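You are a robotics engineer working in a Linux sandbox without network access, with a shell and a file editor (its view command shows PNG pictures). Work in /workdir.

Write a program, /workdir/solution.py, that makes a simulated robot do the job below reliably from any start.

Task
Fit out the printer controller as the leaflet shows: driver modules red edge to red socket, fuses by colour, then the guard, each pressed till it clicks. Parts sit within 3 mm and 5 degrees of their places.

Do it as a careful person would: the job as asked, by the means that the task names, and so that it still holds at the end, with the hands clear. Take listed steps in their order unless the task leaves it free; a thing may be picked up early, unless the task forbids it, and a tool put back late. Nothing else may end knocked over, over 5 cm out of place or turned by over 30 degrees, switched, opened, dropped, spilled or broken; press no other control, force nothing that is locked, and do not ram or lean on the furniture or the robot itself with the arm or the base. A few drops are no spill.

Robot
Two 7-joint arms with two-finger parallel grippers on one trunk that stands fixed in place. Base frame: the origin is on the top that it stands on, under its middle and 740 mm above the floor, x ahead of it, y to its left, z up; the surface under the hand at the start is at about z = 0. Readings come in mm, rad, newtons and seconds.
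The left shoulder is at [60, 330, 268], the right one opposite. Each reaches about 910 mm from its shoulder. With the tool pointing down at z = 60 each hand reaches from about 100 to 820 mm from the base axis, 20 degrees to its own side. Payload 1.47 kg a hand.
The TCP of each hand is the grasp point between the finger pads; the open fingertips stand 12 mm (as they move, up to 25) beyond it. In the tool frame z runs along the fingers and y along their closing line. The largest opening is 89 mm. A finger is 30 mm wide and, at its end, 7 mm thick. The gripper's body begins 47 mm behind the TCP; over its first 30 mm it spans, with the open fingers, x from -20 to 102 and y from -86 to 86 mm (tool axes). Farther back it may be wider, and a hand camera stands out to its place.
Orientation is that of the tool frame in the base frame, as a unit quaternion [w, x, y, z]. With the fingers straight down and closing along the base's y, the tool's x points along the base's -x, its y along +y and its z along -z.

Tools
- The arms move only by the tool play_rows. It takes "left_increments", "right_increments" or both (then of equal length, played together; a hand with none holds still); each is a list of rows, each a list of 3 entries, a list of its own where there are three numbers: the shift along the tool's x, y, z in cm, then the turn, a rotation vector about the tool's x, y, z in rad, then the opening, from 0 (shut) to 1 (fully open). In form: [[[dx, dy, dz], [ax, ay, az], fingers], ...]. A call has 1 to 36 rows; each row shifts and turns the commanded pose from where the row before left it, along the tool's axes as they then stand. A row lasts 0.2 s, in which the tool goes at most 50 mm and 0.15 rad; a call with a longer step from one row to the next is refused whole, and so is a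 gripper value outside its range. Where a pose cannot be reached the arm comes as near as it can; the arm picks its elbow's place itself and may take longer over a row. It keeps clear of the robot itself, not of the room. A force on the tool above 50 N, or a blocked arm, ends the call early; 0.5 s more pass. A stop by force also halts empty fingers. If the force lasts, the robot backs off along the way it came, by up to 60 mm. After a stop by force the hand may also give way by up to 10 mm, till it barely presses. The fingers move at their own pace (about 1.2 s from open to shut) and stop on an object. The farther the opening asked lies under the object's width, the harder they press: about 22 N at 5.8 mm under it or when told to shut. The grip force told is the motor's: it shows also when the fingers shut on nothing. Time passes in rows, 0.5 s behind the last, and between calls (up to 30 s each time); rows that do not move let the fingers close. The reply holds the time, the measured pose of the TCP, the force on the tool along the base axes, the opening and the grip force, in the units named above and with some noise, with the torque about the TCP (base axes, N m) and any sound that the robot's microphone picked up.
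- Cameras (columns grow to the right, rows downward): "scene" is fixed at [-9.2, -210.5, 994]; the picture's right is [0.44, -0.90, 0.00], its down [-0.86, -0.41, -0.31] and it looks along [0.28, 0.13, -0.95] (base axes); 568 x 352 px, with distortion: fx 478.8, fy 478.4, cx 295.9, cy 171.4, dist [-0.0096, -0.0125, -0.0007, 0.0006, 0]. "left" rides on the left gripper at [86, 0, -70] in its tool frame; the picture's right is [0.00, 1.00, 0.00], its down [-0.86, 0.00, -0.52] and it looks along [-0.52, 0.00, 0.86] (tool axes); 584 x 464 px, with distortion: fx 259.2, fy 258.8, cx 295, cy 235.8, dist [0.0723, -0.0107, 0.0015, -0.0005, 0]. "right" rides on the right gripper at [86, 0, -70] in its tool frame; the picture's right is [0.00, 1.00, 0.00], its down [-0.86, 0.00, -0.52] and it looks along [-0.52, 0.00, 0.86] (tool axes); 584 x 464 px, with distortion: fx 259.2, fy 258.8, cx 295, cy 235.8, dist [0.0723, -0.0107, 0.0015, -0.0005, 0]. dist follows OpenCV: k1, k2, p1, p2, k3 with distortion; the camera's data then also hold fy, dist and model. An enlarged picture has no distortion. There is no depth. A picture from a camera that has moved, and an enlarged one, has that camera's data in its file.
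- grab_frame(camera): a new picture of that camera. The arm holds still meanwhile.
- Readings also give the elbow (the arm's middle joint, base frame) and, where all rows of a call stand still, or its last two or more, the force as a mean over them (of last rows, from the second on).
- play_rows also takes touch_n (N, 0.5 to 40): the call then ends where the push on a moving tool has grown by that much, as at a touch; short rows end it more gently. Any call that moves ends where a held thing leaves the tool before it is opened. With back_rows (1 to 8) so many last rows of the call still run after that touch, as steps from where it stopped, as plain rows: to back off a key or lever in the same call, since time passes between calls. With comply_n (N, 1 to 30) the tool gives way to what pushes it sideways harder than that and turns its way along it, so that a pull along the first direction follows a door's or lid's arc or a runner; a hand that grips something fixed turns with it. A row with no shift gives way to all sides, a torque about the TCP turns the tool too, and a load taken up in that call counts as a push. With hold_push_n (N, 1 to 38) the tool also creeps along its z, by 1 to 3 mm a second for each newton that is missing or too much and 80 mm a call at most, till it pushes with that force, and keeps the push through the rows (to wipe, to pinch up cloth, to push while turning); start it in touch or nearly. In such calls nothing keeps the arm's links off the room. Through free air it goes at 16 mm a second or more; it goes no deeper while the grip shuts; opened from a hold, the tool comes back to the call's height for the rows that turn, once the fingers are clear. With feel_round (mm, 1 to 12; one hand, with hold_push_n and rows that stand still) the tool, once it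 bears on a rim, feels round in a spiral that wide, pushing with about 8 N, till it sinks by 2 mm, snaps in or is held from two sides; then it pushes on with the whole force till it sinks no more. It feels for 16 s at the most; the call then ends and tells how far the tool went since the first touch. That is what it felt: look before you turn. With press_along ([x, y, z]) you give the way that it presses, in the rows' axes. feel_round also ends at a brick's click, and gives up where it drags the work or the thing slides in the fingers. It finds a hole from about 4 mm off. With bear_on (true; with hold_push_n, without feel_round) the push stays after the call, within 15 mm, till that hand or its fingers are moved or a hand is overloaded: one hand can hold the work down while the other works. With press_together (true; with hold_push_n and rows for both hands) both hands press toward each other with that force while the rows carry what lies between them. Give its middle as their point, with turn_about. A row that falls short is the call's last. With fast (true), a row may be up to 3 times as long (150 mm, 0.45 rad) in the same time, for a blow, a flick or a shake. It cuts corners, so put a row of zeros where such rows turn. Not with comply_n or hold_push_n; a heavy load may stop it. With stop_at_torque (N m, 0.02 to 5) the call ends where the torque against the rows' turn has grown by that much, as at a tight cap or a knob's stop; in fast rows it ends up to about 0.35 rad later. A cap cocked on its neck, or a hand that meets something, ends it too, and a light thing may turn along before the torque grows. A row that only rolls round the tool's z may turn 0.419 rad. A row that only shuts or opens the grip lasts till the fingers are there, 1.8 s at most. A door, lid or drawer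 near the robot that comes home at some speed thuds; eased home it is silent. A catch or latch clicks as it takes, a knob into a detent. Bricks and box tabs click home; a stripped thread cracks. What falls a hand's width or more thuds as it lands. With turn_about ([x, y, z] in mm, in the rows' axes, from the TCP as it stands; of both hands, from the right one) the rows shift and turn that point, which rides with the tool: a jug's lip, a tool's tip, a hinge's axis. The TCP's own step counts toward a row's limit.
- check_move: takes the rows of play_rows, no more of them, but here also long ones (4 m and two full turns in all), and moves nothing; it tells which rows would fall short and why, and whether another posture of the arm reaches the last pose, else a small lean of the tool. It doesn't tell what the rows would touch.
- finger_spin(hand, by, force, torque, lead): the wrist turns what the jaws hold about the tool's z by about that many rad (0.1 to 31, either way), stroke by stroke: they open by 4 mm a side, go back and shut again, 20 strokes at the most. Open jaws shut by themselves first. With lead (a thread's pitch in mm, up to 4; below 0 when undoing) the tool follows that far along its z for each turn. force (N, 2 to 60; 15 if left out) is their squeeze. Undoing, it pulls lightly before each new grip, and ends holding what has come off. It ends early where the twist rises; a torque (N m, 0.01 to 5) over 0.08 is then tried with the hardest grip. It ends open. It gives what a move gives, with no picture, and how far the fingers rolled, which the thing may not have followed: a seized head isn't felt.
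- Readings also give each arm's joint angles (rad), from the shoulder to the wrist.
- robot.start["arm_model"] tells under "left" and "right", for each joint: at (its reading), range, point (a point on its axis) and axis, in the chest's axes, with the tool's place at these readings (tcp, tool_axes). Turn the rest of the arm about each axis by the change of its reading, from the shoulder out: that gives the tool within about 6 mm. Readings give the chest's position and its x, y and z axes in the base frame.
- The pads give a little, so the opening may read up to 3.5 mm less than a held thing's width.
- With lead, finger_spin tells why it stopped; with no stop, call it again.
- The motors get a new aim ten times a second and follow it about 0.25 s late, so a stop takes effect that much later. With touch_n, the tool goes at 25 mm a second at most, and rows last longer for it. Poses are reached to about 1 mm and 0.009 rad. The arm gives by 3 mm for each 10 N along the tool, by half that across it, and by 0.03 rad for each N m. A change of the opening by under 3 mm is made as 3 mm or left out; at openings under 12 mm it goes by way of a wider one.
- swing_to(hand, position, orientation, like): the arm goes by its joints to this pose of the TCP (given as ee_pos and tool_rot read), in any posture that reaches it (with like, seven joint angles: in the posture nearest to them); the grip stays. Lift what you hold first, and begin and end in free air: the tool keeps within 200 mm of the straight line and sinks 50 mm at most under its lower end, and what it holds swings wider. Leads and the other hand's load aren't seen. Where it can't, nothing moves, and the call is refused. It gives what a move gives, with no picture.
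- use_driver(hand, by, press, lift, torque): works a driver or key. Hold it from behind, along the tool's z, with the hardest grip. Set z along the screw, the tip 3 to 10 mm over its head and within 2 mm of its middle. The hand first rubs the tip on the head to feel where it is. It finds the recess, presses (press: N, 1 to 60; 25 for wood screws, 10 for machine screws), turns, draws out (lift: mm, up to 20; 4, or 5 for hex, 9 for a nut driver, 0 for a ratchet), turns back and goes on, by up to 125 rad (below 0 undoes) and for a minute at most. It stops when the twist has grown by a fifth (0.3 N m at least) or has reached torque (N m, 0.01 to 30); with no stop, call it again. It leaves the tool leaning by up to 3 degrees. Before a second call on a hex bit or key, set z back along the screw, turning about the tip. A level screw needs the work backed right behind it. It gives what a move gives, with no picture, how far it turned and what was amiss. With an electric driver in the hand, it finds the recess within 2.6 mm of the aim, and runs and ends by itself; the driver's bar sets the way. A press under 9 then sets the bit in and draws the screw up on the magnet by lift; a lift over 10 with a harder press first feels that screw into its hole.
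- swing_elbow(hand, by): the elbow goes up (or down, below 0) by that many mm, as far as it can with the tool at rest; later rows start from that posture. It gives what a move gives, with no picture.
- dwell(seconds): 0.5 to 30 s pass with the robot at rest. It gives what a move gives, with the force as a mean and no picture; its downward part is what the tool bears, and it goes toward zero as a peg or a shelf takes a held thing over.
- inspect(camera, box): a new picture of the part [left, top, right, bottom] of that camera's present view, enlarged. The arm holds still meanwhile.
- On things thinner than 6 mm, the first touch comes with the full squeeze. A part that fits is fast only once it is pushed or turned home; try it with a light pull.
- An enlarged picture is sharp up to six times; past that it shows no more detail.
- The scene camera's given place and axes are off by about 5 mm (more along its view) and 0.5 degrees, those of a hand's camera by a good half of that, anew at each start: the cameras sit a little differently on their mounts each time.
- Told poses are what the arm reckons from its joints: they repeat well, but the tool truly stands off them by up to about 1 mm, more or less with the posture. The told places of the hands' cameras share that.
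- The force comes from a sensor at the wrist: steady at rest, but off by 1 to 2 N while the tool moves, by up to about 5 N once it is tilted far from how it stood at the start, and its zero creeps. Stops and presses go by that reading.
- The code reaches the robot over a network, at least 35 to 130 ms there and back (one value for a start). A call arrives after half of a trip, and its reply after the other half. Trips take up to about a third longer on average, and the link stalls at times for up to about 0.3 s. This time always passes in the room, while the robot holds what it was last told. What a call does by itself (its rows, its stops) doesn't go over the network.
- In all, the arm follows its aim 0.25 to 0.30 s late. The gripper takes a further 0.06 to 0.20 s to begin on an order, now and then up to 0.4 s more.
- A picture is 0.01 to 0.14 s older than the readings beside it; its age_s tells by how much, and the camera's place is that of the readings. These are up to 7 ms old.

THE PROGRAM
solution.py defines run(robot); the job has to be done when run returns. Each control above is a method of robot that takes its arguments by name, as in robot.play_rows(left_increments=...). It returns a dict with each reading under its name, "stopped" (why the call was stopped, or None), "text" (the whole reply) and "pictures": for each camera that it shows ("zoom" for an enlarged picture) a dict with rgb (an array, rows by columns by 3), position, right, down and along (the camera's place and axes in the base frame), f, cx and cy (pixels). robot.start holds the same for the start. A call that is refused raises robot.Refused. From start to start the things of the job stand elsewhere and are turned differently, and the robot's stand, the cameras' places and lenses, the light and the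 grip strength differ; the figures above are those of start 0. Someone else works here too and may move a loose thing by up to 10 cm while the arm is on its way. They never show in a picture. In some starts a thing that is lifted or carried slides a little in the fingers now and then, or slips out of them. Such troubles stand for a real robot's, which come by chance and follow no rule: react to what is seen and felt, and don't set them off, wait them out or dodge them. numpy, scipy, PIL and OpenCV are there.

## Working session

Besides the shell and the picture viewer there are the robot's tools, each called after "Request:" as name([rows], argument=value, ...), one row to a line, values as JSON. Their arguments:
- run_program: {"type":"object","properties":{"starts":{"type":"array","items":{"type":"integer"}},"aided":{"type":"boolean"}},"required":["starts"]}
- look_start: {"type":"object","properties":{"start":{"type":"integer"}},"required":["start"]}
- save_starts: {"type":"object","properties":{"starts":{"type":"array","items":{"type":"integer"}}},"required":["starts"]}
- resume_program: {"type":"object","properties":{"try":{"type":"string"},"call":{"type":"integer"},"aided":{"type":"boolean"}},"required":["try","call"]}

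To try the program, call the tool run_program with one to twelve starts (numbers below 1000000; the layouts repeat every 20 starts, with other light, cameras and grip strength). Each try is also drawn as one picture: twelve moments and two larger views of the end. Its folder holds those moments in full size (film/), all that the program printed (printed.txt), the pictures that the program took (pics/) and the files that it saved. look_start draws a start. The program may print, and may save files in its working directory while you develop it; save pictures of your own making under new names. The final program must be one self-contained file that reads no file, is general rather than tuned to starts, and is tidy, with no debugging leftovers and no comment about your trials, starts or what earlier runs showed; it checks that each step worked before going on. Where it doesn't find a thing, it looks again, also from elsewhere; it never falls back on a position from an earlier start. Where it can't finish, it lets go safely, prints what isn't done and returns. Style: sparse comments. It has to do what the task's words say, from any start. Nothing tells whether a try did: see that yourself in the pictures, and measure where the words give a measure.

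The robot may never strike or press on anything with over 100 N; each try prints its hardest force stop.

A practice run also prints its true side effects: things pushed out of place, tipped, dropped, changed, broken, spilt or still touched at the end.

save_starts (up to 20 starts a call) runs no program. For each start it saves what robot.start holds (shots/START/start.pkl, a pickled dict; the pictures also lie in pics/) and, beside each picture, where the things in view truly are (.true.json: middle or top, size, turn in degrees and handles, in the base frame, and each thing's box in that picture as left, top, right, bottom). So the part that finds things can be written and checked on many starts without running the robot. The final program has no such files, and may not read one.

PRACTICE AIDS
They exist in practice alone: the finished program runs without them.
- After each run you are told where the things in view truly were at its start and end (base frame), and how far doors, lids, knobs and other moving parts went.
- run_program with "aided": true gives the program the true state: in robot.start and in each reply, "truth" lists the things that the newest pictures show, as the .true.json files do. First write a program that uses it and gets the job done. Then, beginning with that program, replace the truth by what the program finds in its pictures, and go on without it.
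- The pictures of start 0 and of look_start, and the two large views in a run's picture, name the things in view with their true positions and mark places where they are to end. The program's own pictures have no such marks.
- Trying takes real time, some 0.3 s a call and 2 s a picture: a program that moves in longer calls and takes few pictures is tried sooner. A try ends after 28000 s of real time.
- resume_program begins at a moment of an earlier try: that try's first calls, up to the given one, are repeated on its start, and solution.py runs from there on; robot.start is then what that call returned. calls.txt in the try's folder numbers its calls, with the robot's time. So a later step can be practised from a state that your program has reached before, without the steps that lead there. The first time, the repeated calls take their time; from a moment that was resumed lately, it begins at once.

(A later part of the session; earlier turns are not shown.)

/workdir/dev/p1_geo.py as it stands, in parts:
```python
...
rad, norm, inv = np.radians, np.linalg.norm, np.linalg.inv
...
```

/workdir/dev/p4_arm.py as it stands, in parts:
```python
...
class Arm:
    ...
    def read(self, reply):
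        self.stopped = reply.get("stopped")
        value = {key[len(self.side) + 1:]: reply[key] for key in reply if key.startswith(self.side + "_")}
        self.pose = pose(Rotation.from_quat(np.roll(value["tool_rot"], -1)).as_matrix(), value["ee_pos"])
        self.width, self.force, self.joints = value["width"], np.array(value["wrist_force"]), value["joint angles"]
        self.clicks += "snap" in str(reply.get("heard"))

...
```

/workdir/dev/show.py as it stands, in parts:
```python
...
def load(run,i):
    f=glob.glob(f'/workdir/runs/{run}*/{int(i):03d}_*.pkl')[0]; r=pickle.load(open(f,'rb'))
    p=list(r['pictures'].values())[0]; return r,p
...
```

```bash
cd /workdir/dev; cat t_slip.py; echo ------; cat t_fling.py; echo -----; grep -n "left the tool" ../runs/03[46]_*/log.txt ../runs/029_*/log.txt ../runs/024_*/log.txt | cut -c1-260 | head -80
```

```text
import re,sys,glob
for run in sys.argv[1:]:
  for d in sorted(glob.glob(f'/workdir/runs/{run}*')):
    out=[];cur=None
    for l in open(d+'/log.txt'):
        m=re.match(r'< plan \d+s (\w+) (\w+) .*-> (\w+) axis (\d) w ([\d.]+).*lean (\d+).*hold at \[(.*?)\]',l)
        if m: cur=f"{m[2][0]}{m[4]}{'p' if m[5]=='20.4' else ''}{m[3][:2]}{float(m[7].split()[0]):+.0f}"; t0=None
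        m=re.search(r't=([\d.]+) .* w=([\d.]+)/(\d+)',l)
        if m and cur:
            if t0 is None and int(m[3])>10: t0=float(m[1]); F=m[3]
            elif t0 is not None and int(m[3])<3:
                out.append(f"{cur}/{float(m[1])-t0:.0f}s"+(f'**SLIP@{t0:.0f}' if 'left the tool' in l else '')); cur=None
    print(d[-11:],F,' '.join(out))
------
import re,glob,numpy as np,os
for d in sorted(glob.glob('/workdir/runs/0[12]*')):
    if not os.path.exists(d+'/log.txt'): continue
    L=open(d+'/log.txt').read().split('\n'); name=None; known=[]
    for i,l in enumerate(L):
        if l.startswith('< plan') and 'at [' in l: name=' '.join(l.split()[3:5])
        if 'held thing left' in l and l.startswith('[') and name:
            p=np.array(re.search(r" p=\[(.*?)\]",l)[1].split(','),float)
            before=[np.array(m[1].split(),float) for x in L[:i] if (m:=re.search(r'find '+name+r' \d \[(.*?)\] (0\.[6-9])',x))]
            after=[]
            for x in L[i:]:
                if x.startswith('< plan'): break
                if (m:=re.search(r'find '+name+r' \d \[(.*?)\] (0\.[6-9]).*tilt (\d+)',x)): after.append((np.array(m[1].split(),float),m[3]))
            new=[a for a in after if all(np.linalg.norm(a[0]-b)>8 for b in before)]
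            print(d[14:],name,p.round(),[(a[0].round().tolist(),int(np.linalg.norm((a[0]-p)[:2])),a[1]) for a in new[-1:]])
-----
../runs/034_start70/log.txt:387:[317] l 7  t=546.6 p=[370.7, 261.6, 50.8] w=5.3/0 F=[-0.2, 0.5, 0.5] el=552 q=[0.3, 0.1, 0.4, 2.7, -1.3, 1.1, 2.8] stopped in row 7 (left hand): the held thing left the tool; the commanded pose is now the measured one 
../runs/034_start70/log.txt:388:!!! TROUBLE in pick: the left arm was stopped: stopped in row 7 (left hand): the held thing left the tool; the commanded pose is now the measured one z#63
../runs/034_start70/log.txt:1771:[1367] l 7  t=2340.5 p=[390.8, 281.8, 63.7] w=5.3/0 F=[0.7, -0.3, 0.6] el=565 q=[-0.2, -0.1, 0.3, 2.7, 0.1, 0.5, 2.1] stopped in row 7 (left hand): the held thing left the tool; the commanded pose is now the measured one 
../runs/034_start70/log.txt:1772:!!! TROUBLE in pick: the left arm was stopped: stopped in row 7 (left hand): the held thing left the tool; the commanded pose is now the measured one z#252
../runs/034_start70/log.txt:2292:[1771] l 27  t=3057.2 p=[389.3, 259.2, 94.3] w=5.9/0 F=[0.4, 0.1, 0.0] el=565 q=[0.1, -0.2, 0.2, 2.7, 0.1, 0.7, -0.2] stopped in row 12 (left hand): the held thing left the tool; the commanded pose is now the measured one 
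../runs/034_start70/log.txt:2293:!!! TROUBLE in deliver: the left arm was stopped: stopped in row 12 (left hand): the held thing left the tool; the commanded pose is now the measured one z#329
../runs/034_start70/log.txt:2555:[1979] l 36  t=3427.2 p=[392.4, 246.6, 85.7] w=5.3/0 F=[0.2, 0.2, 0.6] el=565 q=[0.4, -0.2, -0.2, 2.7, -0.1, 0.5, -1.6] stopped in row 8 (left hand): the held thing left the tool; the commanded pose is now the measured one 
../runs/034_start70/log.txt:2556:!!! TROUBLE in deliver: the left arm was stopped: stopped in row 8 (left hand): the held thing left the tool; the commanded pose is now the measured one z#369
../runs/034_start70/log.txt:2600:[2024] l 11  t=3509.9 p=[406.1, 261.9, 92.1] w=9.9/0 F=[0.2, 0.1, -0.1] el=565 q=[0.2, -0.1, -0.1, 2.6, 0.2, 0.7, 0.6] stopped in row 5 (left hand): the held thing left the tool; the commanded pose is now the measured one 
../runs/034_start70/log.txt:2601:!!! TROUBLE in deliver: the left arm was stopped: stopped in row 5 (left hand): the held thing left the tool; the commanded pose is now the measured one z#382
../runs/034_start74/log.txt:260:[211] l 8 {'touch_n': 5} t=379.4 p=[389.6, 370.7, 64.3] w=9.7/0 F=[0.1, 0.2, -0.2] el=565 q=[-0.2, -0.1, 0.1, 2.8, -0.0, 0.5, 1.3] stopped in row 6 (left hand): the held thing left the tool; the commanded pose is now the measure
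../runs/034_start74/log.txt:261:!!! TROUBLE in deliver: the left arm was stopped: stopped in row 6 (left hand): the held thing left the tool; the commanded pose is now the measured one z#44
../runs/034_start74/log.txt:309:[263] l 19  t=479.4 p=[392.1, 363.7, 92.1] w=5.5/0 F=[-0.6, 0.3, 0.1] el=565 q=[0.2, -0.1, -0.1, 2.6, -0.5, 0.9, -0.4] stopped in row 11 (left hand): the held thing left the tool; the commanded pose is now the measured one 
../runs/034_start74/log.txt:310:!!! TROUBLE in deliver: the left arm was stopped: stopped in row 11 (left hand): the held thing left the tool; the commanded pose is now the measured one z#60
../runs/036_start70/log.txt:174:[148] l 21  t=273.1 p=[398.1, 247.4, 86.0] w=10.3/0 F=[0.3, -0.2, 0.0] el=528 q=[1.1, 0.4, -1.1, 2.3, 0.7, 1.4, 0.2] stopped in row 20 (left hand): the held thing left the tool; the commanded pose is now the measured one 
../runs/036_start70/log.txt:175:!!! TROUBLE in deliver: the left arm was stopped: stopped in row 20 (left hand): the held thing left the tool; the commanded pose is now the measured one z#32
../runs/036_start70/log.txt:647:[499] l 27  t=877.5 p=[275.1, -16.9, 85.6] w=7.9/0 F=[0.4, 0.1, 0.8] el=561 q=[0.7, 0.0, 0.5, 2.6, -1.1, 0.6, -0.8] stopped in row 24 (left hand): the held thing left the tool; the commanded pose is now the measured one 
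../runs/036_start70/log.txt:648:!!! TROUBLE in deliver: the left arm was stopped: stopped in row 24 (left hand): the held thing left the tool; the commanded pose is now the measured one z#99
../runs/036_start70/log.txt:781:[631] l 4  t=1090.4 p=[345.0, -134.5, 29.6] w=7.9/0 F=[0.9, -0.4, 2.5] el=494 q=[0.9, 0.5, 0.1, 1.9, -0.1, 0.7, -1.7] stopped in row 2 (left hand): the held thing left the tool; the commanded pose is now the measured one 
../runs/036_start80/log.txt:265:[212] l 7 {'touch_n': 4} t=395.4 p=[394.2, 247.8, 37.0] w=12.8/0 F=[0.0, 0.2, -0.2] el=562 q=[0.6, -0.0, -0.4, 2.7, 0.2, 0.4, 0.1] stopped in row 6 (left hand): the held thing left the tool; the commanded pose is now the measure
../runs/036_start80/log.txt:266:!!! TROUBLE in lay: the left arm was stopped: stopped in row 6 (left hand): the held thing left the tool; the commanded pose is now the measured one z#42
../runs/036_start80/log.txt:348:[300] l 19  t=556.1 p=[391.6, 279.5, 97.2] w=5.6/0 F=[-0.5, 0.3, -0.3] el=561 q=[0.7, 0.0, -0.4, 2.4, -0.2, 1.0, -0.9] stopped in row 14 (left hand): the held thing left the tool; the commanded pose is now the measured one 
../runs/036_start80/log.txt:349:!!! TROUBLE in deliver: the left arm was stopped: stopped in row 14 (left hand): the held thing left the tool; the commanded pose is now the measured one z#71
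../runs/036_start80/log.txt:756:[584] l 7  t=1055.0 p=[344.7, 43.1, 72.6] w=0.0/23 F=[-0.4, -0.2, -0.3] el=555 q=[0.5, 0.1, 0.3, 2.4, -0.1, 0.7, -0.7] stopped in row 7 (left hand): the held thing left the tool; the commanded pose is now the measured one 
../runs/036_start80/log.txt:757:!!! TROUBLE in pick: the left arm was stopped: stopped in row 7 (left hand): the held thing left the tool; the commanded pose is now the measured one z#125
../runs/036_start88/log.txt:69:[79] l 27  t=160.0 p=[363.6, 155.7, 94.1] w=5.1/0 F=[-1.2, 0.9, -0.9] el=547 q=[1.5, -0.4, -1.3, 2.7, 0.6, 0.6, -0.5] stopped in row 15 (left hand): the held thing left the tool; the commanded pose is now the measured one 
../runs/036_start88/log.txt:70:!!! TROUBLE in deliver: the left arm was stopped: stopped in row 15 (left hand): the held thing left the tool; the commanded pose is now the measured one z#21
../runs/036_start88/log.txt:539:[463] l 35  t=940.0 p=[357.3, -77.0, 173.3] w=4.4/0 F=[-0.2, -0.2, 0.3] el=548 q=[0.7, 0.2, 0.2, 2.0, -0.0, 1.0, 0.5] stopped in row 25 (left hand): the held thing left the tool; the commanded pose is now the measured one 
../runs/036_start88/log.txt:540:!!! TROUBLE in deliver: the left arm was stopped: stopped in row 25 (left hand): the held thing left the tool; the commanded pose is now the measured one z#101
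../runs/036_start90/log.txt:237:[203] l 27  t=360.7 p=[392.0, 263.5, 98.5] w=4.4/0 F=[-0.4, -0.6, 0.0] el=480 q=[1.3, -0.8, -1.6, 2.6, 0.2, 0.7, -0.9] stopped in row 10 (left hand): the held thing left the tool; the commanded pose is now the measured one 
../runs/036_start90/log.txt:238:!!! TROUBLE in deliver: the left arm was stopped: stopped in row 10 (left hand): the held thing left the tool; the commanded pose is now the measured one z#44
../runs/036_start90/log.txt:682:[537] l 27  t=947.0 p=[280.8, 72.9, 96.5] w=6.1/0 F=[-0.1, -0.3, -0.4] el=558 q=[0.0, -0.3, 0.9, 2.7, 0.3, 0.7, -1.7] stopped in row 13 (left hand): the held thing left the tool; the commanded pose is now the measured one 
../runs/036_start90/log.txt:683:!!! TROUBLE in deliver: the left arm was stopped: stopped in row 13 (left hand): the held thing left the tool; the commanded pose is now the measured one z#106
../runs/036_start90/log.txt:848:[674] l 4  t=1167.8 p=[382.1, 264.9, 29.5] w=9.7/0 F=[0.0, -0.2, -0.4] el=551 q=[0.0, 0.2, 0.5, 2.6, -1.1, 0.9, -0.5] stopped in row 1 (left hand): the held thing left the tool; the commanded pose is now the measured one 
../runs/036_start91/log.txt:907:[649] l 27  t=1203.9 p=[356.2, 140.1, 143.2] w=9.9/0 F=[0.2, 0.6, 0.0] el=535 q=[-0.5, -0.5, 1.0, 2.6, 0.6, 1.0, -1.0] stopped in row 19 (left hand): the held thing left the tool; the commanded pose is now the measured one {'hea
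../runs/036_start91/log.txt:908:!!! TROUBLE in put_aside: the left arm was stopped: stopped in row 19 (left hand): the held thing left the tool; the commanded pose is now the measured one z#110
../runs/036_start98/log.txt:74:[81] l 19  t=176.7 p=[385.1, 382.1, 83.1] w=12.8/0 F=[0.4, 0.0, -0.2] el=558 q=[0.6, -0.3, -0.8, 2.8, -0.2, 0.6, 0.4] stopped in row 19 (left hand): the held thing left the tool; the commanded pose is now the measured one 
../runs/036_start98/log.txt:75:!!! TROUBLE in deliver: the left arm was stopped: stopped in row 19 (left hand): the held thing left the tool; the commanded pose is now the measured one z#22
../runs/036_start98/log.txt:402:[363] l 27  t=717.2 p=[389.4, 399.8, 93.7] w=4.0/0 F=[-0.7, -0.1, 0.3] el=553 q=[0.3, 0.1, -0.9, 2.4, 0.8, 1.2, -1.1] stopped in row 14 (left hand): the held thing left the tool; the commanded pose is now the measured one 
../runs/036_start98/log.txt:403:!!! TROUBLE in deliver: the left arm was stopped: stopped in row 14 (left hand): the held thing left the tool; the commanded pose is now the measured one z#88
../runs/036_start98/log.txt:686:[631] l 15  t=1204.1 p=[445.8, 395.2, 92.2] w=10.4/0 F=[0.7, 0.1, 0.9] el=563 q=[-0.4, -0.1, 0.3, 2.6, -0.3, 0.6, -0.6] stopped in row 7 (left hand): the held thing left the tool; the commanded pose is now the measured one 
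../runs/036_start98/log.txt:687:!!! TROUBLE in deliver: the left arm was stopped: stopped in row 7 (left hand): the held thing left the tool; the commanded pose is now the measured one z#160
../runs/029_start41/log.txt:541:[421] l 27  t=779.8 p=[351.6, 197.3, 91.4] w=9.1/0 F=[-0.5, -0.1, 0.2] el=563 q=[0.9, -0.3, -0.5, 2.7, -0.2, 0.7, -1.5] stopped in row 10 (left hand): the held thing left the tool; the commanded pose is now the measured one {'he
../runs/029_start41/log.txt:542:!!! TROUBLE in deliver: the left arm was stopped: stopped in row 10 (left hand): the held thing left the tool; the commanded pose is now the measured one z#76
../runs/029_start44/log.txt:862:[629] l 4  t=1086.7 p=[378.7, 221.3, 28.8] w=10.0/0 F=[0.1, -0.5, 0.2] el=549 q=[0.3, 0.2, 0.4, 2.6, -1.1, 0.9, -0.5] stopped in row 1 (left hand): the held thing left the tool; the commanded pose is now the measured one 
../runs/029_start45/log.txt:172:[148] l 27  t=270.5 p=[386.9, 304.3, 93.3] w=4.1/0 F=[0.3, 0.0, 0.0] el=558 q=[0.7, 0.1, -0.1, 2.6, -0.9, 1.1, 1.0] stopped in row 14 (left hand): the held thing left the tool; the commanded pose is now the measured one 
../runs/029_start45/log.txt:173:!!! TROUBLE in deliver: the left arm was stopped: stopped in row 14 (left hand): the held thing left the tool; the commanded pose is now the measured one z#33
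../runs/029_start45/log.txt:306:[263] l 36  t=491.4 p=[359.6, 221.1, 94.6] w=4.1/0 F=[1.2, -0.3, -0.3] el=563 q=[-0.1, -0.3, 0.5, 2.7, 0.1, 0.8, 1.4] stopped in row 10 (left hand): the held thing left the tool; the commanded pose is now the measured one 
../runs/029_start45/log.txt:307:!!! TROUBLE in deliver: the left arm was stopped: stopped in row 10 (left hand): the held thing left the tool; the commanded pose is now the measured one z#60
../runs/029_start47/log.txt:170:[144] l 27  t=269.8 p=[378.6, 218.8, 92.2] w=5.9/0 F=[-0.1, 1.7, -1.0] el=561 q=[0.9, -0.0, -0.1, 2.6, -1.0, 1.0, 1.7] stopped in row 9 (left hand): the held thing left the tool; the commanded pose is now the measured one 
../runs/029_start47/log.txt:171:!!! TROUBLE in deliver: the left arm was stopped: stopped in row 9 (left hand): the held thing left the tool; the commanded pose is now the measured one z#34
../runs/029_start47/log.txt:345:[288] l 8 {'touch_n': 5} t=519.4 p=[389.9, 242.1, 66.0] w=10.5/0 F=[0.2, -0.4, 0.3] el=561 q=[0.1, -0.0, -0.0, 2.6, 0.7, 0.8, 0.8] stopped in row 5 (left hand): the held thing left the tool; the commanded pose is now the measure
../runs/029_start47/log.txt:346:!!! TROUBLE in deliver: the left arm was stopped: stopped in row 5 (left hand): the held thing left the tool; the commanded pose is now the measured one z#63
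../runs/029_start47/log.txt:431:[365] l 19  t=656.8 p=[389.1, 237.4, 99.3] w=4.0/0 F=[-0.2, 0.2, -0.9] el=558 q=[-0.5, -0.3, 0.8, 2.7, 0.2, 0.6, 1.0] stopped in row 10 (left hand): the held thing left the tool; the commanded pose is now the measured one 
../runs/029_start47/log.txt:432:!!! TROUBLE in deliver: the left arm was stopped: stopped in row 10 (left hand): the held thing left the tool; the commanded pose is now the measured one z#84
../runs/029_start47/log.txt:682:[558] l 35  t=1017.6 p=[390.3, 222.7, 91.4] w=5.3/0 F=[-0.4, 1.2, -1.6] el=539 q=[0.1, 0.3, 0.5, 2.2, -0.6, 1.3, 1.3] stopped in row 20 (left hand): the held thing left the tool; the commanded pose is now the measured one 
../runs/029_start47/log.txt:683:!!! TROUBLE in deliver: the left arm was stopped: stopped in row 20 (left hand): the held thing left the tool; the commanded pose is now the measured one z#122
../runs/029_start47/log.txt:765:[644] l 27  t=1153.1 p=[405.2, 261.4, 93.1] w=5.9/0 F=[0.7, 0.0, 1.4] el=540 q=[-0.1, 0.2, -0.1, 2.2, 0.6, 1.3, -0.8] stopped in row 17 (left hand): the held thing left the tool; the commanded pose is now the measured one 
../runs/029_start47/log.txt:766:!!! TROUBLE in deliver: the left arm was stopped: stopped in row 17 (left hand): the held thing left the tool; the commanded pose is now the measured one z#152
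../runs/029_start47/log.txt:1697:[1363] r 19  t=2427.9 p=[222.7, -382.9, 131.1] w=3.1/0 F=[-0.2, 0.5, 0.6] el=418 q=[0.2, -1.2, -0.4, 3.1, -0.5, 1.3, -0.6] stopped in row 7 (right hand): the held thing left the tool; the commanded pose is now the measured one 
../runs/029_start47/log.txt:1698:!!! TROUBLE in deliver: the right arm was stopped: stopped in row 7 (right hand): the held thing left the tool; the commanded pose is now the measured one z#325
../runs/029_start50/log.txt:560:[420] l 27  t=760.1 p=[357.4, 182.1, 94.3] w=3.9/0 F=[-0.4, 0.0, -0.2] el=555 q=[1.3, -0.3, -0.9, 2.7, -0.4, 0.7, 1.8] stopped in row 5 (left hand): the held thing left the tool; the commanded pose is now the measured one 
../runs/029_start50/log.txt:561:!!! TROUBLE in deliver: the left arm was stopped: stopped in row 5 (left hand): the held thing left the tool; the commanded pose is now the measured one z#76
../runs/029_start50/log.txt:1188:[899] r 19  t=1548.5 p=[205.7, -314.3, 129.5] w=3.9/0 F=[0.1, 0.5, 0.5] el=407 q=[0.3, -1.3, -0.2, 3.1, -0.2, 1.4, 0.0] stopped in row 10 (right hand): the held thing left the tool; the commanded pose is now the measured one {'
../runs/029_start50/log.txt:1189:!!! TROUBLE in deliver: the right arm was stopped: stopped in row 10 (right hand): the held thing left the tool; the commanded pose is now the measured one z#162
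../runs/029_start50/log.txt:1224:[936] r 16  t=1603.3 p=[207.9, -249.5, 135.4] w=3.7/0 F=[0.2, 0.3, 0.8] el=381 q=[1.1, -1.3, -0.7, 3.0, -0.6, 1.5, 0.7] stopped in row 9 (right hand): the held thing left the tool; the commanded pose is now the measured one {'s
../runs/029_start50/log.txt:1225:!!! TROUBLE in deliver: the right arm was stopped: stopped in row 9 (right hand): the held thing left the tool; the commanded pose is now the measured one z#176
../runs/029_start51/log.txt:1248:[941] r 5 {'touch_n': 4} t=1626.7 p=[241.2, -249.8, 124.9] w=3.6/0 F=[-1.0, -0.6, -0.6] el=458 q=[0.9, -1.0, -0.5, 3.0, -0.5, 1.1, -0.9] stopped in row 5 (right hand): the held thing left the tool; the commanded pose is now the
../runs/029_start51/log.txt:1249:!!! TROUBLE in line_up: the right arm was stopped: stopped in row 5 (right hand): the held thing left the tool; the commanded pose is now the measured one z#188
../runs/029_start57/log.txt:699:[543] l 4  t=1000.6 p=[313.1, 106.4, 37.5] w=8.4/0 F=[-1.0, 0.6, 2.6] el=562 q=[0.7, -0.0, 0.0, 2.7, 0.0, 0.4, -0.8] stopped in row 4 (left hand): the held thing left the tool; the commanded pose is now the measured one 
../runs/024_start21/log.txt:1042:[760] l 6  t=1356.6 p=[273.8, 95.0, 51.5] w=8.8/0 F=[-0.7, -1.6, -0.5] el=564 q=[-1.6, 0.2, 2.5, 2.9, -1.4, 0.6, -0.9] stopped in row 4 (left hand): the held thing left the tool; the commanded pose is now the measured one 
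../runs/024_start21/log.txt:1043:!!! TROUBLE in stand_fuse: the left arm was stopped: stopped in row 4 (left hand): the held thing left the tool; the commanded pose is now the measured one z#141
../runs/024_start21/log.txt:1169:[860] l 19  t=1541.6 p=[365.1, 276.0, 88.3] w=9.5/0 F=[-2.7, -0.1, -1.7] el=563 q=[0.5, -0.1, -0.8, 2.7, 0.8, 0.9, -2.9] stopped in row 5 (left hand): the held thing left the tool; the commanded pose is now the measured one 
../runs/024_start21/log.txt:1170:!!! TROUBLE in deliver: the left arm was stopped: stopped in row 5 (left hand): the held thing left the tool; the commanded pose is now the measured one z#159
../runs/024_start21/log.txt:1809:[1352] l 7  t=2476.0 p=[294.5, 28.3, 71.2] w=0.0/18 F=[-1.3, 0.4, 0.8] el=531 q=[-0.7, -0.4, 1.7, 2.5, 0.6, 0.8, -1.1] stopped in row 5 (left hand): the held thing left the tool; the commanded pose is now the measured one 
../runs/024_start21/log.txt:1810:!!! TROUBLE in pick: the left arm was stopped: stopped in row 5 (left hand): the held thing left the tool; the commanded pose is now the measured one z#245
../runs/024_start21/log.txt:1837:[1374] l 7  t=2518.0 p=[294.0, 36.3, 72.2] w=0.0/18 F=[-1.4, 0.4, -0.1] el=547 q=[-0.6, -0.3, 1.5, 2.6, 0.5, 0.7, -1.0] stopped in row 7 (left hand): the held thing left the tool; the commanded pose is now the measured one 
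../runs/024_start21/log.txt:1838:!!! TROUBLE in pick: the left arm was stopped: stopped in row 7 (left hand): the held thing left the tool; the commanded pose is now the measured one z#250
../runs/024_start21/log.txt:1994:[1490] l 19  t=2734.8 p=[304.8, 106.7, 90.1] w=8.5/0 F=[-2.3, -0.3, 0.6] el=558 q=[0.5, -0.4, 0.4, 3.1, 0.1, 0.0, -2.0] stopped in row 13 (left hand): the held thing left the tool; the commanded pose is now the measured one 
../runs/024_start21/log.txt:1995:!!! TROUBLE in deliver: the left arm was stopped: stopped in row 13 (left hand): the held thing left the tool; the commanded pose is now the measured one z#271
```

```bash
cd /workdir/dev; cat p1_geo.py | sed -n 1,139p; sed -n 1,253p p2_models.py
```

```text
"""Fits out the printer controller: four driver modules, two fuses, then the guard.

Lengths are in mm. Poses are 4x4 matrices. Things are modelled as sets of boxes; they are found
by colour, measured by fitting the models' edges to enlarged pictures, and turned upright by
setting them down and gripping them anew.
"""
import collections
import contextlib
import copy
import functools
import itertools

import cv2
import numpy as np
from scipy.ndimage import maximum_filter1d
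from scipy.optimize import least_squares
from scipy.spatial.transform import Rotation

X, Y, Z = EYE = np.eye(3)
rad, norm, inv = np.radians, np.linalg.norm, np.linalg.inv
rng = np.random.default_rng(0)


# ---------------------------------------------------------------- geometry

def turn(vector):
    return Rotation.from_rotvec(vector).as_matrix()


def turn_vector(R):
    return Rotation.from_matrix(R).as_rotvec()


def unit(v):
    return v / (norm(v, axis=-1, keepdims=True) + 1e-12)


def angle(a, b):
    return np.degrees(np.arccos(np.clip(np.sum(unit(a) * unit(b), -1), -1, 1)))


def pose(R=EYE, t=(0, 0, 0)):
    R, t = np.asarray(R, float), np.asarray(t, float)
    T = np.zeros(np.broadcast_shapes(R.shape[:-2], t.shape[:-1]) + (4, 4))
    T[..., :3, :3], T[..., :3, 3], T[..., 3, 3] = R, t, 1
    return T


def shift(t):
    return pose(EYE, t)


def apply(T, points):
    return np.asarray(points, float) @ T[:3, :3].T + T[:3, 3]


def nudge(T, step, about):
    """T shifted by step[:3] and turned by step[3:] round its own point `about`."""
    R = turn(step[..., 3:]) @ T[..., :3, :3]
    return pose(R, T[..., :3, 3] + (T[..., :3, :3] - R) @ about + step[..., :3])


def apart(A, B, about=(0, 0, 0)):
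    return (norm(apply(A, about) - apply(B, about)),
            np.degrees(norm(turn_vector(A[:3, :3].T @ B[:3, :3]))))


def alike(A, B):
    """For each pair of poses, whether they lie within some 20 mm and 20 degrees of each other."""
    return np.abs((A - B) * (60, 60, 60, 1)).max((-2, -1)) < 20


def align(a, b):
    """The least turn that takes direction a to b."""
    return turn(unit(np.cross(a, b)) * rad(angle(a, b))[..., None])


def sphere(n):
    k = np.arange(n) + 0.5
    z, a = 1 - 2 * k / n, k * np.pi * (3 - 5 ** 0.5)
    return np.stack([np.sqrt(1 - z * z) * np.cos(a), np.sqrt(1 - z * z) * np.sin(a), z], 1)


def grid(*axes):
    return np.stack(np.meshgrid(*axes, indexing="ij"), -1).reshape(-1, len(axes)).astype(float)


def ray_hits(origins, ways, boxes):
    """How far each ray runs to each box (centre, half size); inf where it misses."""
    near, far = -np.inf, np.inf
    for k in range(3):
        rate = 1 / np.where(np.abs(ways[:, k]) < 1e-9, 1e-9, ways[:, k])[:, None]
        middle = (boxes[:, k] - origins[:, k, None]) * rate
        reach = boxes[:, 3 + k] * np.abs(rate)
        near, far = np.maximum(near, middle - reach), np.minimum(far, middle + reach)
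    return np.where((near <= far) & (far > 0), near, np.inf)


def first_hit(origins, ways, shapes):
    """How far each ray runs to the nearest of the shapes (pose, boxes)."""
    runs = np.full(len(ways), np.inf)
    for T, boxes in shapes:
        runs = np.minimum(runs, ray_hits(apply(inv(T), origins), ways @ T[:3, :3], boxes).min(1))
    return runs


def clearance(poses, boxes, obstacles, cap=3.0):
    """How far the boxes, at each of the poses, stay from the obstacles (pose, boxes), up to cap."""
    least = np.full(len(poses), float(cap))
    for (T, fixed), first in itertools.product(obstacles, range(0, len(poses), 1500)):
        local = inv(T) @ poses[first:first + 1500]
        own = local[:, :3, :3].transpose(0, 2, 1)
        between = (boxes[:, :3] @ own + local[:, None, :3, 3])[:, :, None] - fixed[:, :3]
        gap = (np.abs(between) - (boxes[:, 3:] @ np.abs(own))[:, :, None] - fixed[:, 3:]).max(-1)
        n, k, m = np.nonzero(gap < cap)
        crossed = unit(np.cross(own[n][:, :, None], EYE) + 1e-6).reshape(-1, 9, 3)
        axes = np.concatenate([own[n], crossed], 1)
        more = (np.abs(axes @ between[n, k, m, :, None]) - np.abs(axes) @ fixed[m, 3:, None]
                - np.abs(axes @ local[n, :3, :3]) @ boxes[k, 3:, None])
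        np.minimum.at(least, first + n, np.maximum(gap[n, k, m], more.max((1, 2))))
    return least


def corners(boxes):
    return boxes[:, None, :3] + boxes[:, None, 3:] * grid(*[(-1, 1)] * 3)


def grown(boxes, by):
    return boxes + np.repeat([0, by], 3)


def lowest(T, boxes):
    return (T[..., 2, :3] @ corners(boxes).reshape(-1, 3).T).min(-1) + T[..., 2, 3]


def raised(T, by):
    return shift(np.multiply.outer(by, Z)) @ T


# ---------------------------------------------------------------- models

PAINTS = ["blue", "gold", "red", "black", "grey", "pins", "green", "orange", "wood", "paper",
          "not green", "not wood", "not paper"]
DIRECTIONS, NOTHING, HALF_TURN = sphere(500), np.zeros((0, 6)), pose(turn(Z * np.pi))
ATTITUDES = np.array([turn(Z * a) @ align(up, Z) for up in sphere(150) for a in rad(np.arange(0, 360, 15))])
# A box that the pads may pinch along an axis, and wider boxes that they must then miss.
Hold = collections.namedtuple("Hold", "axis centre size keep_off cost for_pressing")


class Model:
    """Boxes, with sample points along their edges and painted points on their faces."""

    def __init__(self, name, spacing, centre=(0, 0, 0)):
        self.name, self.colour, self.spacing = name, name.split()[0], spacing
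        self.centre = np.array(centre, float)
        self.boxes, self.glass, self.edges, self.pitch = NOTHING, NOTHING, np.zeros((0, 14)), np.inf
        self.painted, self.marks, self.faces = np.zeros((0, 7)), np.zeros((0, 4)), None
        self.holds, self.rests, self.prongs, self.grain = [], [], 0, 1.0
        self.span, self.sights = 60, [((0, 0, 2), 70)]
        self.attitudes, self.turns = ATTITUDES, [np.eye(4), HALF_TURN]

    @property
    def solid(self):
        return self.painted[:, :6] if len(self.painted) else self.boxes

    @property
    def bulk(self):
        return np.vstack([self.solid, self.glass])

    def line(self, middle, along, half, n1=Z, n2=Z, rounding=0.0):
        n = max(1, round(2 * half / self.spacing))
        half = max(half - 0.3 - rounding, 0.01)
        rows = [[*(middle + along * half * ((2 * k + 1) / n - 1)), *along, *n1, *n2, rounding, self.pitch]
                for k in range(n)]
        self.edges = np.vstack([self.edges, rows])

    def box(self, centre, size, paint=None, rounding=0.0, edges="all"):
        centre, half = np.array(centre, float), np.array(size) / 2
        self.boxes = np.vstack([self.boxes, [*centre, *half]])
        if paint:
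            self.paint(centre, size, paint)
        for a, i, j in itertools.product(range(3), (-1, 1), (-1, 1)):
            n1, n2 = EYE[a - 1] * i, EYE[a - 2] * j
            if edges == "all" or edges == "upper" and min(n1[2], n2[2]) >= 0 or edges == "upright" and a == 2:
                self.line(centre + (n1 + n2) * half, EYE[a], half[a], n1, n2, rounding)

    def paint(self, centre, size, paint):
        self.painted = np.vstack([self.painted, [*centre, *np.array(size) / 2, PAINTS.index(paint)]])

    def outline(self, centre, width, length, corner=0):
        for side in (-1, 1):
            self.line(np.array(centre) + Y * side * length / 2, X, width / 2 - corner)
            self.line(np.array(centre) + X * side * width / 2, Y, length / 2 - corner)

    def mark(self, points, paint):
        self.marks = np.vstack([self.marks, np.c_[points, np.full(len(points), PAINTS.index(paint))]])

    def hold(self, axis, centre, size, keep_off=NOTHING, cost=0.0, for_pressing=False):
        self.holds.append(Hold(axis, np.array(centre, float), np.array(size, float), keep_off, cost, for_pressing))

    def seen_from(self, ways):
        """For each viewing direction the painted points in sight: x, y, z, paint (-1 pads)."""
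        if len(self.marks):
            return np.where(ways[:, 2, None, None] < -0.2, self.marks, -1).astype(np.float32)
        if self.faces is None:
            reach = norm(corners(self.solid) - self.centre, axis=2).max()
            sheet = grid(*[np.linspace(-reach, reach, 34)] * 2, [-60])
            self.grain, seen = (2 * reach / 33) ** 2, []
            for way in DIRECTIONS:
                origins = self.centre + sheet @ align(Z, way).T
                runs = ray_hits(origins, np.tile(way, (len(sheet), 1)), self.painted)
                hit = np.isfinite(runs.min(1))
                seen.append(np.c_[origins[hit] + runs.min(1)[hit, None] * way,
                                  self.painted[runs.argmin(1)[hit], 6]])
            self.faces = np.full((len(seen), max(map(len, seen)), 4), -1, np.float32)
            for face, points in zip(self.faces, seen):
                face[:len(points)] = points
        return self.faces[(ways @ DIRECTIONS.T).argmax(1)]

    def contour(self, eye, reach=0):
        """The edge points in sight from `eye` with no like edge within `reach`, and their directions."""
        edges = self.edges[self.edges[:, 13] > 3 * reach]
        at, along, n1, n2 = (edges[:, k:k + 3] for k in (0, 3, 6, 9))
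        ray = unit(eye - at)
        f1, f2 = (ray * n1).sum(1), (ray * n2).sum(1)
        out = unit(np.cross(along, ray))
        out *= np.sign((out * (n1 + n2)).sum(1))[:, None]
        out = np.where(((f1 > 0) & (f2 > 0))[:, None], unit(n1 + n2), out)
        ok = (np.maximum(f1, f2) > 0.1) & ((np.minimum(f1, f2) < 0) | (edges[:, 12] < 1))
        ok[ok] = np.isinf(ray_hits((at + 0.06 * (n1 + n2))[ok], ray[ok], self.boxes)).all(1)
        return (at + edges[:, 12:13] * (out - n1 - n2))[ok], along[ok]


class Thing:
    """A model at a pose. With a carrier (an arm, the controller) it rides along."""

    def __init__(self, model, T, carrier=None):
        self.model, self.carrier = model, carrier
        self.pose = T

    @property
    def pose(self):
        return self.carrier.pose @ self.local if self.carrier else self.local

    @pose.setter
    def pose(self, T):
        self.local = inv(self.carrier.pose) @ T if self.carrier else T

    @property
    def centre(self):
        return apply(self.pose, self.model.centre)

    @property
    def shape(self):
        return self.pose, self.model.solid


def make_module(colour):
    """Origin between the headers' undersides; the red edge lies at -x."""
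    m = Model(colour + " module", 1.2, (0, 0, 10.6))
    m.box((0, 0, 3.3), (15.3, 20.4, 1.6), "grey", 0.1)
    for side, paint in ((-1, "red"), (1, "black")):
        m.box((6.55 * side, 0, 1.25), (2.2, 20.2, 2.5), paint, 0.1)
        m.box((7 * side, 0, 4.7), (1.3, 20.2, 1.2), paint, 0.1)
        m.paint((6.35 * side, 0, -3), (0.7, 18.5, 6), "pins")
        for k in range(8):
            m.box((6.35 * side, 2.54 * (k - 3.5), -3), (0.7, 0.7, 6), edges="upright")
    m.box((0, 0, 5.55), (12, 15, 2.9), rounding=0.1)
    for k in range(6):
        m.box((0, 2.77 * (k - 2.5), 12), (12, 1.15, 10), rounding=0.1)
    m.paint((0, 0, 10.55), (12, 15, 12.9), colour)
    base = np.array([[0, 0, 0, 7.65, 10.2, 6]])
    for axis, cost in ((0, 0.2), (1, 0)):
        m.hold(axis, (0, 0, 10.55), (12, 15, 12.9), base, cost, True)
        m.hold(axis, (0, 0, 2.5), (15.3, 20.4, 4), cost=0.7)
    m.hold(2, (0, 0, 5.5), (13.4, 15, 23), cost=0.6)
    m.rests = rad([97 * Y, -97 * Y, 102 * X, -102 * X])
    m.prongs, m.turns = 6, [np.eye(4)]
    return m


def make_fuse(colour):
    """Origin under the body, between the blades."""
    m = Model(colour + " fuse", 0.8, (0, 0, 6.3))
    m.box((0, 0, 5.25), (18.7, 4, 10.5), colour, 0.55)
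    m.box((0, 0, 11.5), (19.25, 5.5, 2), colour, 0.55)
    for side in (-1, 1):
        m.box((4.62 * side, 0, -3.25), (5.1, 0.65, 6.5), "grey", 0.1)
    m.hold(0, (0, 0, 8.5), (19.2, 4.6, 8))
    m.hold(1, (0, 0, 9), (19, 5.4, 7), for_pressing=True)
    m.hold(2, (0, 0, 3), (14.5, 0.65, 19), cost=1.8)
    m.rests = rad([86 * X, -86 * X])
    m.prongs = 6.5
    return m


SOCKETS = [(x, 22, 8.8) for x in (-48, -16, 16, 48)]
HOLDERS = [(-52, -24, 8.7), (-16, -24, 8.7)]
POSTS = grid((-83, 83), (-44, 44))
STANDS = [(-30, 55, 8.4), (30, 55, 8.4)]
GUARD_SEAT = (0, 0, 32)


def make_controller():
    """Origin on top of the circuit board, in its middle."""
    m = Model("controller", 2.0)
    m.box((0, 0, -0.8), (150, 84, 1.6))
    m.box((0, 0, -24), (200, 110, 32), edges=None)
    for x, y, z in SOCKETS:
        for side in (-1, 1):
            m.pitch = 4
            m.box((x + 6.35 * side, y, z / 2), (4, 22.6, z), rounding=0.2, edges="upper")
            m.pitch = 1.8
            for k in range(8):
                m.outline((x + 6.35 * side, y + 2.54 * (k - 3.5), z + 0.02), 1.39, 1.39)
        m.box((x, 38.5, 4), (12, 5, 8), edges=None)
        m.mark(grid([x - 6.35], y + np.linspace(-9, 9, 10), [z]), "red")
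    for (x, y, z), colour in zip(HOLDERS, ("red", "blue")):
        m.pitch = 5
        m.box((x, y, z / 2), (23.9, 8.8, z), rounding=0.5, edges="upper")
        m.box((x, -35, -0.05), (24.2, 8.2, 0.2), edges=None)
        m.pitch = 2.5
        for side in (-1, 1):
            m.outline((x + 4.65 * side, y, z + 0.02), 5.9, 1.8)
        m.mark(grid(x + np.array([-10, -9, 9, 10]), (-37, -35, -33), [0]), colour)
    m.box((21, -19, 0.85), (13.8, 13.8, 1.7), edges=None)
    m.box((59.4, -19, 6), (11, 24, 12), edges=None)
    m.box((43, -18, 5), (8, 20, 10), edges=None)
    for x, y in POSTS:
        m.box((x, y, 15.5), (9, 9, 47), edges=None)
        m.mark(grid([x], [y], np.linspace(0, 30, 8)), "orange")
    m.mark(grid(np.linspace(-70, 70, 15), (-8, -2, 4), [0]), "green")
    m.mark(grid((-71, 71), np.linspace(-30, 30, 7), [0]), "green")
    m.mark(grid((-80, 80), np.linspace(-30, 30, 7), [0]), "not green")
    m.mark(grid(np.linspace(-60, 60, 9), (-47, 47), [0]), "not green")
    return m


def make_board():
    """The board that the parts come on. Origin on its top, in the middle."""
    m = Model("board", 2.0)
    m.box((0, 0, -4.5), (130, 150, 9), rounding=0.5, edges="upper")
    for x, y in grid((-30, 30), (-35, 15)):
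        m.box((x, y, 5.2), (10.2, 24, 10.4), rounding=0.5, edges="upper")
        m.mark(grid([x], y + np.linspace(-8, 8, 5), [9]), "not wood")
    for x, y, z in STANDS:
        for side in (-1, 1):
            m.box((x, y + 3.4 * side, z / 2), (22, 5, z), rounding=0.4, edges="upper")
        m.mark(grid(x + np.linspace(-8, 8, 5), (y - 3, y + 3), [7]), "not wood")
    m.mark(grid((-60, -48, -10, 0, 10, 48, 60), np.linspace(-70, 70, 9), [0]), "wood")
    m.mark(grid((-77, -70, 70, 77), np.linspace(-70, 70, 7), [0]), "not wood")
    m.mark(grid(np.linspace(-60, 60, 7), (-87, -80, 80, 87), [0]), "not wood")
    return m


def make_leaflet():
    """Origin in the middle of the lower edge; y runs up the sheet."""
    m = Model("leaflet", 4.0)
    m.outline((0, 148.5, 0.02), 420, 297)
    m.box((0, 148.5, -45), (420, 297, 90), edges=None)
    m.mark(grid(np.linspace(-205, 205, 18), (3, 14, 130, 150, 290), [0]), "paper")
    m.mark(grid((-207, -196, 196, 207), np.linspace(10, 280, 12), [0]), "paper")
    m.mark(grid(np.linspace(-205, 205, 18), (-18, -7), [0]), "not paper")
    m.mark(grid((-228, -217, 217, 228), np.linspace(10, 280, 12), [0]), "not paper")
    return m


def make_guard():
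    """Origin in the middle of the clear plate's underside."""
    m = Model("orange guard", 1.0, (0, 0, 13))
    m.box((0, 0, 13.1), (47.8, 13.5, 17.6), "orange", 2.3)
    m.pitch, m.spacing = 2, 5
    m.outline((0, 0, 4), 181.5, 103.8, corner=7)
    for (x, y), a in itertools.product(POSTS, np.arange(16) * np.pi / 8):
        m.line(np.array([x + 3 * np.cos(a), y + 3 * np.sin(a), 4]), turn(Z * a) @ Y, 0.1)
    m.glass = np.array([[0, 0, 2, 91, 52, 2.0]])
    m.hold(1, (0, 0, 14), (26, 14, 12), m.glass, for_pressing=True)
    m.hold(0, (0, 0, 14), (47.8, 10, 12), m.glass, 0.6, for_pressing=True)
    m.attitudes = np.vstack([ATTITUDES[ATTITUDES[:, 2, 2] > 0.75], turn(np.outer(rad(np.arange(0, 360, 6)), Z))])
    m.prongs, m.span = 7, 130
    m.sights = [((0, 0, 10), 120)] + [((x, y, 0), 60) for x, y in POSTS]
    return m


TABLE = np.eye(4), np.array([[300, 0, -50, 1500, 1500, 50.0]])
CONTROLLER, BOARD, LEAFLET, GUARD = make_controller(), make_board(), make_leaflet(), make_guard()
LYING = {CONTROLLER: shift(Z * 39.2), LEAFLET: pose(turn(X * rad(63.2))), BOARD: shift(Z * 8.6)}
BLUE_MODULE, GOLD_MODULE = make_module("blue"), make_module("gold")
RED_FUSE, BLUE_FUSE = make_fuse("red"), make_fuse("blue")
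STEPS = list(zip([BLUE_MODULE] * 3 + [GOLD_MODULE, RED_FUSE, BLUE_FUSE, GUARD], SOCKETS + HOLDERS + [GUARD_SEAT]))
```

```bash
cd /workdir/dev; cat > t_fly.py <<'EOF'
import re,glob,numpy as np,os,pickle
N={'blue module':'blue driver module','gold module':'gold driver module','red fuse':'red blade fuse','blue fuse':'blue blade fuse','orange guard':'board guard'}
for d in sorted(glob.glob('/workdir/runs/02[49]*')+glob.glob('/workdir/runs/03[46]*')):
    L=open(d+'/log.txt').read().split('\n'); name=None; prev=None
    for i,l in enumerate(L):
        if l.startswith('< plan') and 'at [' in l: name=' '.join(l.split()[3:5]); ax=re.search(r'axis (\d)',l)[1]
        if 'held thing left' in l and l.startswith('[') and name and 'TROUBLE' in L[i+1] and 'w=0.0' not in l:
            p=np.array(re.search(r" p=\[(.*?)\]",l)[1].split(','),float)
            row=int(re.search(r'row (\d+)',l)[1]); n=int(l.split()[2])
            z=int(re.search(r'z#(\d+)',L[i+1])[1])
            def tr(k):
                f=glob.glob(f'{d}/{k:03d}_zoom.pkl')
                return [t for t in (pickle.load(open(f[0],'rb')).get('truth') or []) if t['name']==N[name]] if f else []
            before=[np.array(t['centre']) for k in range(max(0,z-40),z+1) for t in tr(k)]
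            new=None
            for k in range(z+1,z+14):
                c=[t for t in tr(k) if all(np.linalg.norm(np.array(t['centre'])-b)>4 for b in before)]
                if c: new=c[0]; break
            dist=None if new is None else int(np.linalg.norm((np.array(new['centre'])-p)[:2]))
            print(d[14:],name,'ax',ax,L[i+1].split()[3],f'row {row}/{n}',p.round(),'from',prev.round(),'->',new and new['centre'],dist)
        m=re.search(r" p=\[(.*?)\]",l)
        if m: prev=np.array(m[1].split(','),float)
EOF
time python3 t_fly.py; grep -n -i "table\|top" ../runs/036_start98/printed.txt | head
```

```text
024_start21 red fuse ax 0 stand_fuse: row 4/6 [274.  95.  52.] from [273.  94.  52.] -> [393.0, 150.0, 2.0] 131
024_start21 red fuse ax 0 deliver: row 5/19 [365. 276.  88.] from [394. 353.  71.] -> [421.0, 236.0, 2.0] 68
024_start21 blue fuse ax 0 deliver: row 13/19 [305. 107.  90.] from [398. 306.  73.] -> [321.0, 149.0, 2.0] 45
024_start29 blue module ax 1 deliver: row 5/27 [419. 306.  94.] from [435. 375.  84.] -> [461.0, 329.0, 7.0] 47
024_start30 blue module ax 1 deliver: row 5/27 [371. 223.  94.] from [390. 284.  84.] -> [383.0, 267.0, 12.0] 45
024_start30 blue module ax 1 deliver: row 23/27 [378. 253.  82.] from [259. -74.  71.] -> [425.0, 245.0, 10.0] 48
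024_start30 gold module ax 1 deliver: row 16/27 [390. 285.  95.] from [389. 283.  85.] -> [510.0, 226.0, 12.0] 134
029_start41 red fuse ax 2 deliver: row 10/27 [352. 197.  91.] from [337. 126.  70.] -> [328.0, 215.0, 2.0] 29
029_start44 blue fuse ax 0 pick: row 1/4 [379. 221.  29.] from [379. 221.  29.] -> [392.0, 238.0, 47.0] 21
029_start45 blue module ax 1 deliver: row 14/27 [387. 304.  93.] from [384. 300.  71.] -> [325.0, 362.0, 12.0] 84
029_start45 blue module ax 1 deliver: row 10/36 [360. 221.  95.] from [392. 322.  84.] -> [247.0, 170.0, 7.0] 123
029_start47 blue module ax 1 deliver: row 9/27 [379. 219.  92.] from [370. 220.  74.] -> [299.0, 230.0, 10.0] 80
029_start47 blue module ax 1 deliver: row 5/8 [390. 242.  66.] from [390. 242.  87.] -> [370.0, 160.0, 7.0] 84
029_start47 blue module ax 1 deliver: row 10/19 [389. 237.  99.] from [369. 218.  74.] -> [245.0, 288.0, 10.0] 152
029_start47 gold module ax 0 deliver: row 20/35 [390. 223.  91.] from [371. 222.  73.] -> [503.0, 263.0, 7.0] 119
029_start47 gold module ax 1 deliver: row 17/27 [405. 261.  93.] from [398. 268.  74.] -> [289.0, 130.0, 7.0] 175
029_start47 orange guard ax 1 deliver: row 7/19 [ 223. -383.  131.] from [ 222. -489.   89.] -> [221.0, -420.0, 20.0] 37
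029_start50 gold module ax 1 deliver: row 5/27 [357. 182.  94.] from [391. 239.  83.] -> [379.0, 219.0, 12.0] 42
029_start50 orange guard ax 1 deliver: row 10/19 [ 206. -314.  130.] from [ 202. -473.   87.] -> [212.0, -380.0, 20.0] 66
029_start50 orange guard ax 1 deliver: row 9/16 [ 208. -250.  135.] from [ 212. -377.   91.] -> [187.0, -301.0, 39.0] 55
029_start51 orange guard ax 1 line_up: row 5/5 [ 241. -250.  125.] from [ 241. -248.  135.] -> [242.0, -250.0, 84.0] 0
029_start57 red fuse ax 2 pick: row 4/4 [313. 106.  38.] from [312. 107.  34.] -> [324.0, 112.0, 11.0] 12
034_start70 blue module ax 1 pick: row 7/7 [371. 262.  51.] from [371. 261.  26.] -> [385.0, 278.0, 53.0] 21
034_start70 gold module ax 1 pick: row 7/7 [391. 282.  64.] from [391. 282.  38.] -> None None
034_start70 gold module ax 1 deliver: row 12/27 [389. 259.  94.] from [388. 236.  83.] -> [385.0, 257.0, 12.0] 4
034_start70 gold module ax 0 deliver: row 8/36 [392. 247.  86.] from [393. 240.  76.] -> [416.0, 275.0, 12.0] 36
034_start70 gold module ax 1 deliver: row 5/11 [406. 262.  92.] from [412. 272.  80.] -> [442.0, 286.0, 7.0] 43
034_start74 blue module ax 1 deliver: row 6/8 [390. 371.  64.] from [390. 371.  87.] -> [391.0, 363.0, 12.0] 7
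034_start74 blue module ax 0 deliver: row 11/19 [392. 364.  92.] from [387. 364.  81.] -> [441.0, 532.0, 7.0] 175
036_start70 blue module ax 1 deliver: row 20/21 [398. 247.  86.] from [146. -36.  80.] -> [265.0, 126.0, 7.0] 180
036_start70 red fuse ax 0 deliver: row 24/27 [275. -17.  86.] from [320. -47.  72.] -> [364.0, -156.0, 2.0] 165
036_start70 red fuse ax 2 pick: row 2/4 [ 345. -134.   30.] from [ 345. -134.   27.] -> [348.0, -118.0, 2.0] 16
036_start80 blue module ax 2 lay: row 6/7 [394. 248.  37.] from [394. 248.  55.] -> [393.0, 223.0, 7.0] 24
036_start80 blue module ax 1 deliver: row 14/19 [392. 280.  97.] from [357. 336.  74.] -> [298.0, 270.0, 7.0] 94
036_start88 blue module ax 1 deliver: row 15/27 [364. 156.  94.] from [311.  37.  83.] -> [273.0, 133.0, 7.0] 93
036_start88 blue module ax 1 deliver: row 25/35 [357. -77. 173.] from [270.   1. 331.] -> [424.0, -34.0, 10.0] 79
036_start90 blue module ax 1 deliver: row 10/27 [392. 264.  98.] from [389. 263.  75.] -> [218.0, 195.0, 10.0] 186
036_start90 gold module ax 1 deliver: row 13/27 [281.  73.  96.] from [386. 290.  85.] -> [298.0, 112.0, 12.0] 42
036_start90 red fuse ax 0 pick: row 1/4 [382. 265.  30.] from [382. 265.  30.] -> [409.0, 315.0, 2.0] 56
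036_start91 blue fuse ax 0 put_aside: row 19/27 [356. 140. 143.] from [271.  -1. 330.] -> [233.0, 72.0, 2.0] 140
036_start98 blue module ax 2 deliver: row 19/19 [385. 382.  83.] from [226. 101.  81.] -> [473.0, 369.0, 12.0] 88
036_start98 blue module ax 1 deliver: row 14/27 [389. 400.  94.] from [376. 402.  74.] -> [223.0, 317.0, 10.0] 185
036_start98 blue module ax 1 deliver: row 7/15 [446. 395.  92.] from [512. 430.  78.] -> [916.0, 806.0, -728.0] 624
1:trying again: the left arm was stopped: stopped in row 19 (left hand): the held thing left the tool; the commanded pose is now the measured one
3:trying again: the left arm was stopped: stopped in row 6 (left hand): the force on the tool changed by as much as was asked; the commanded pose now lies on the row's line, as far along as the tool got
4:trying again: the left arm was stopped: stopped in row 14 (left hand): the held thing left the tool; the commanded pose is now the measured one
6:trying again: the left arm was stopped: stopped in row 7 (left hand): the held thing left the tool; the commanded pose is now the measured one
real	0m4.847s
user	0m0.776s
sys	0m0.929s
```

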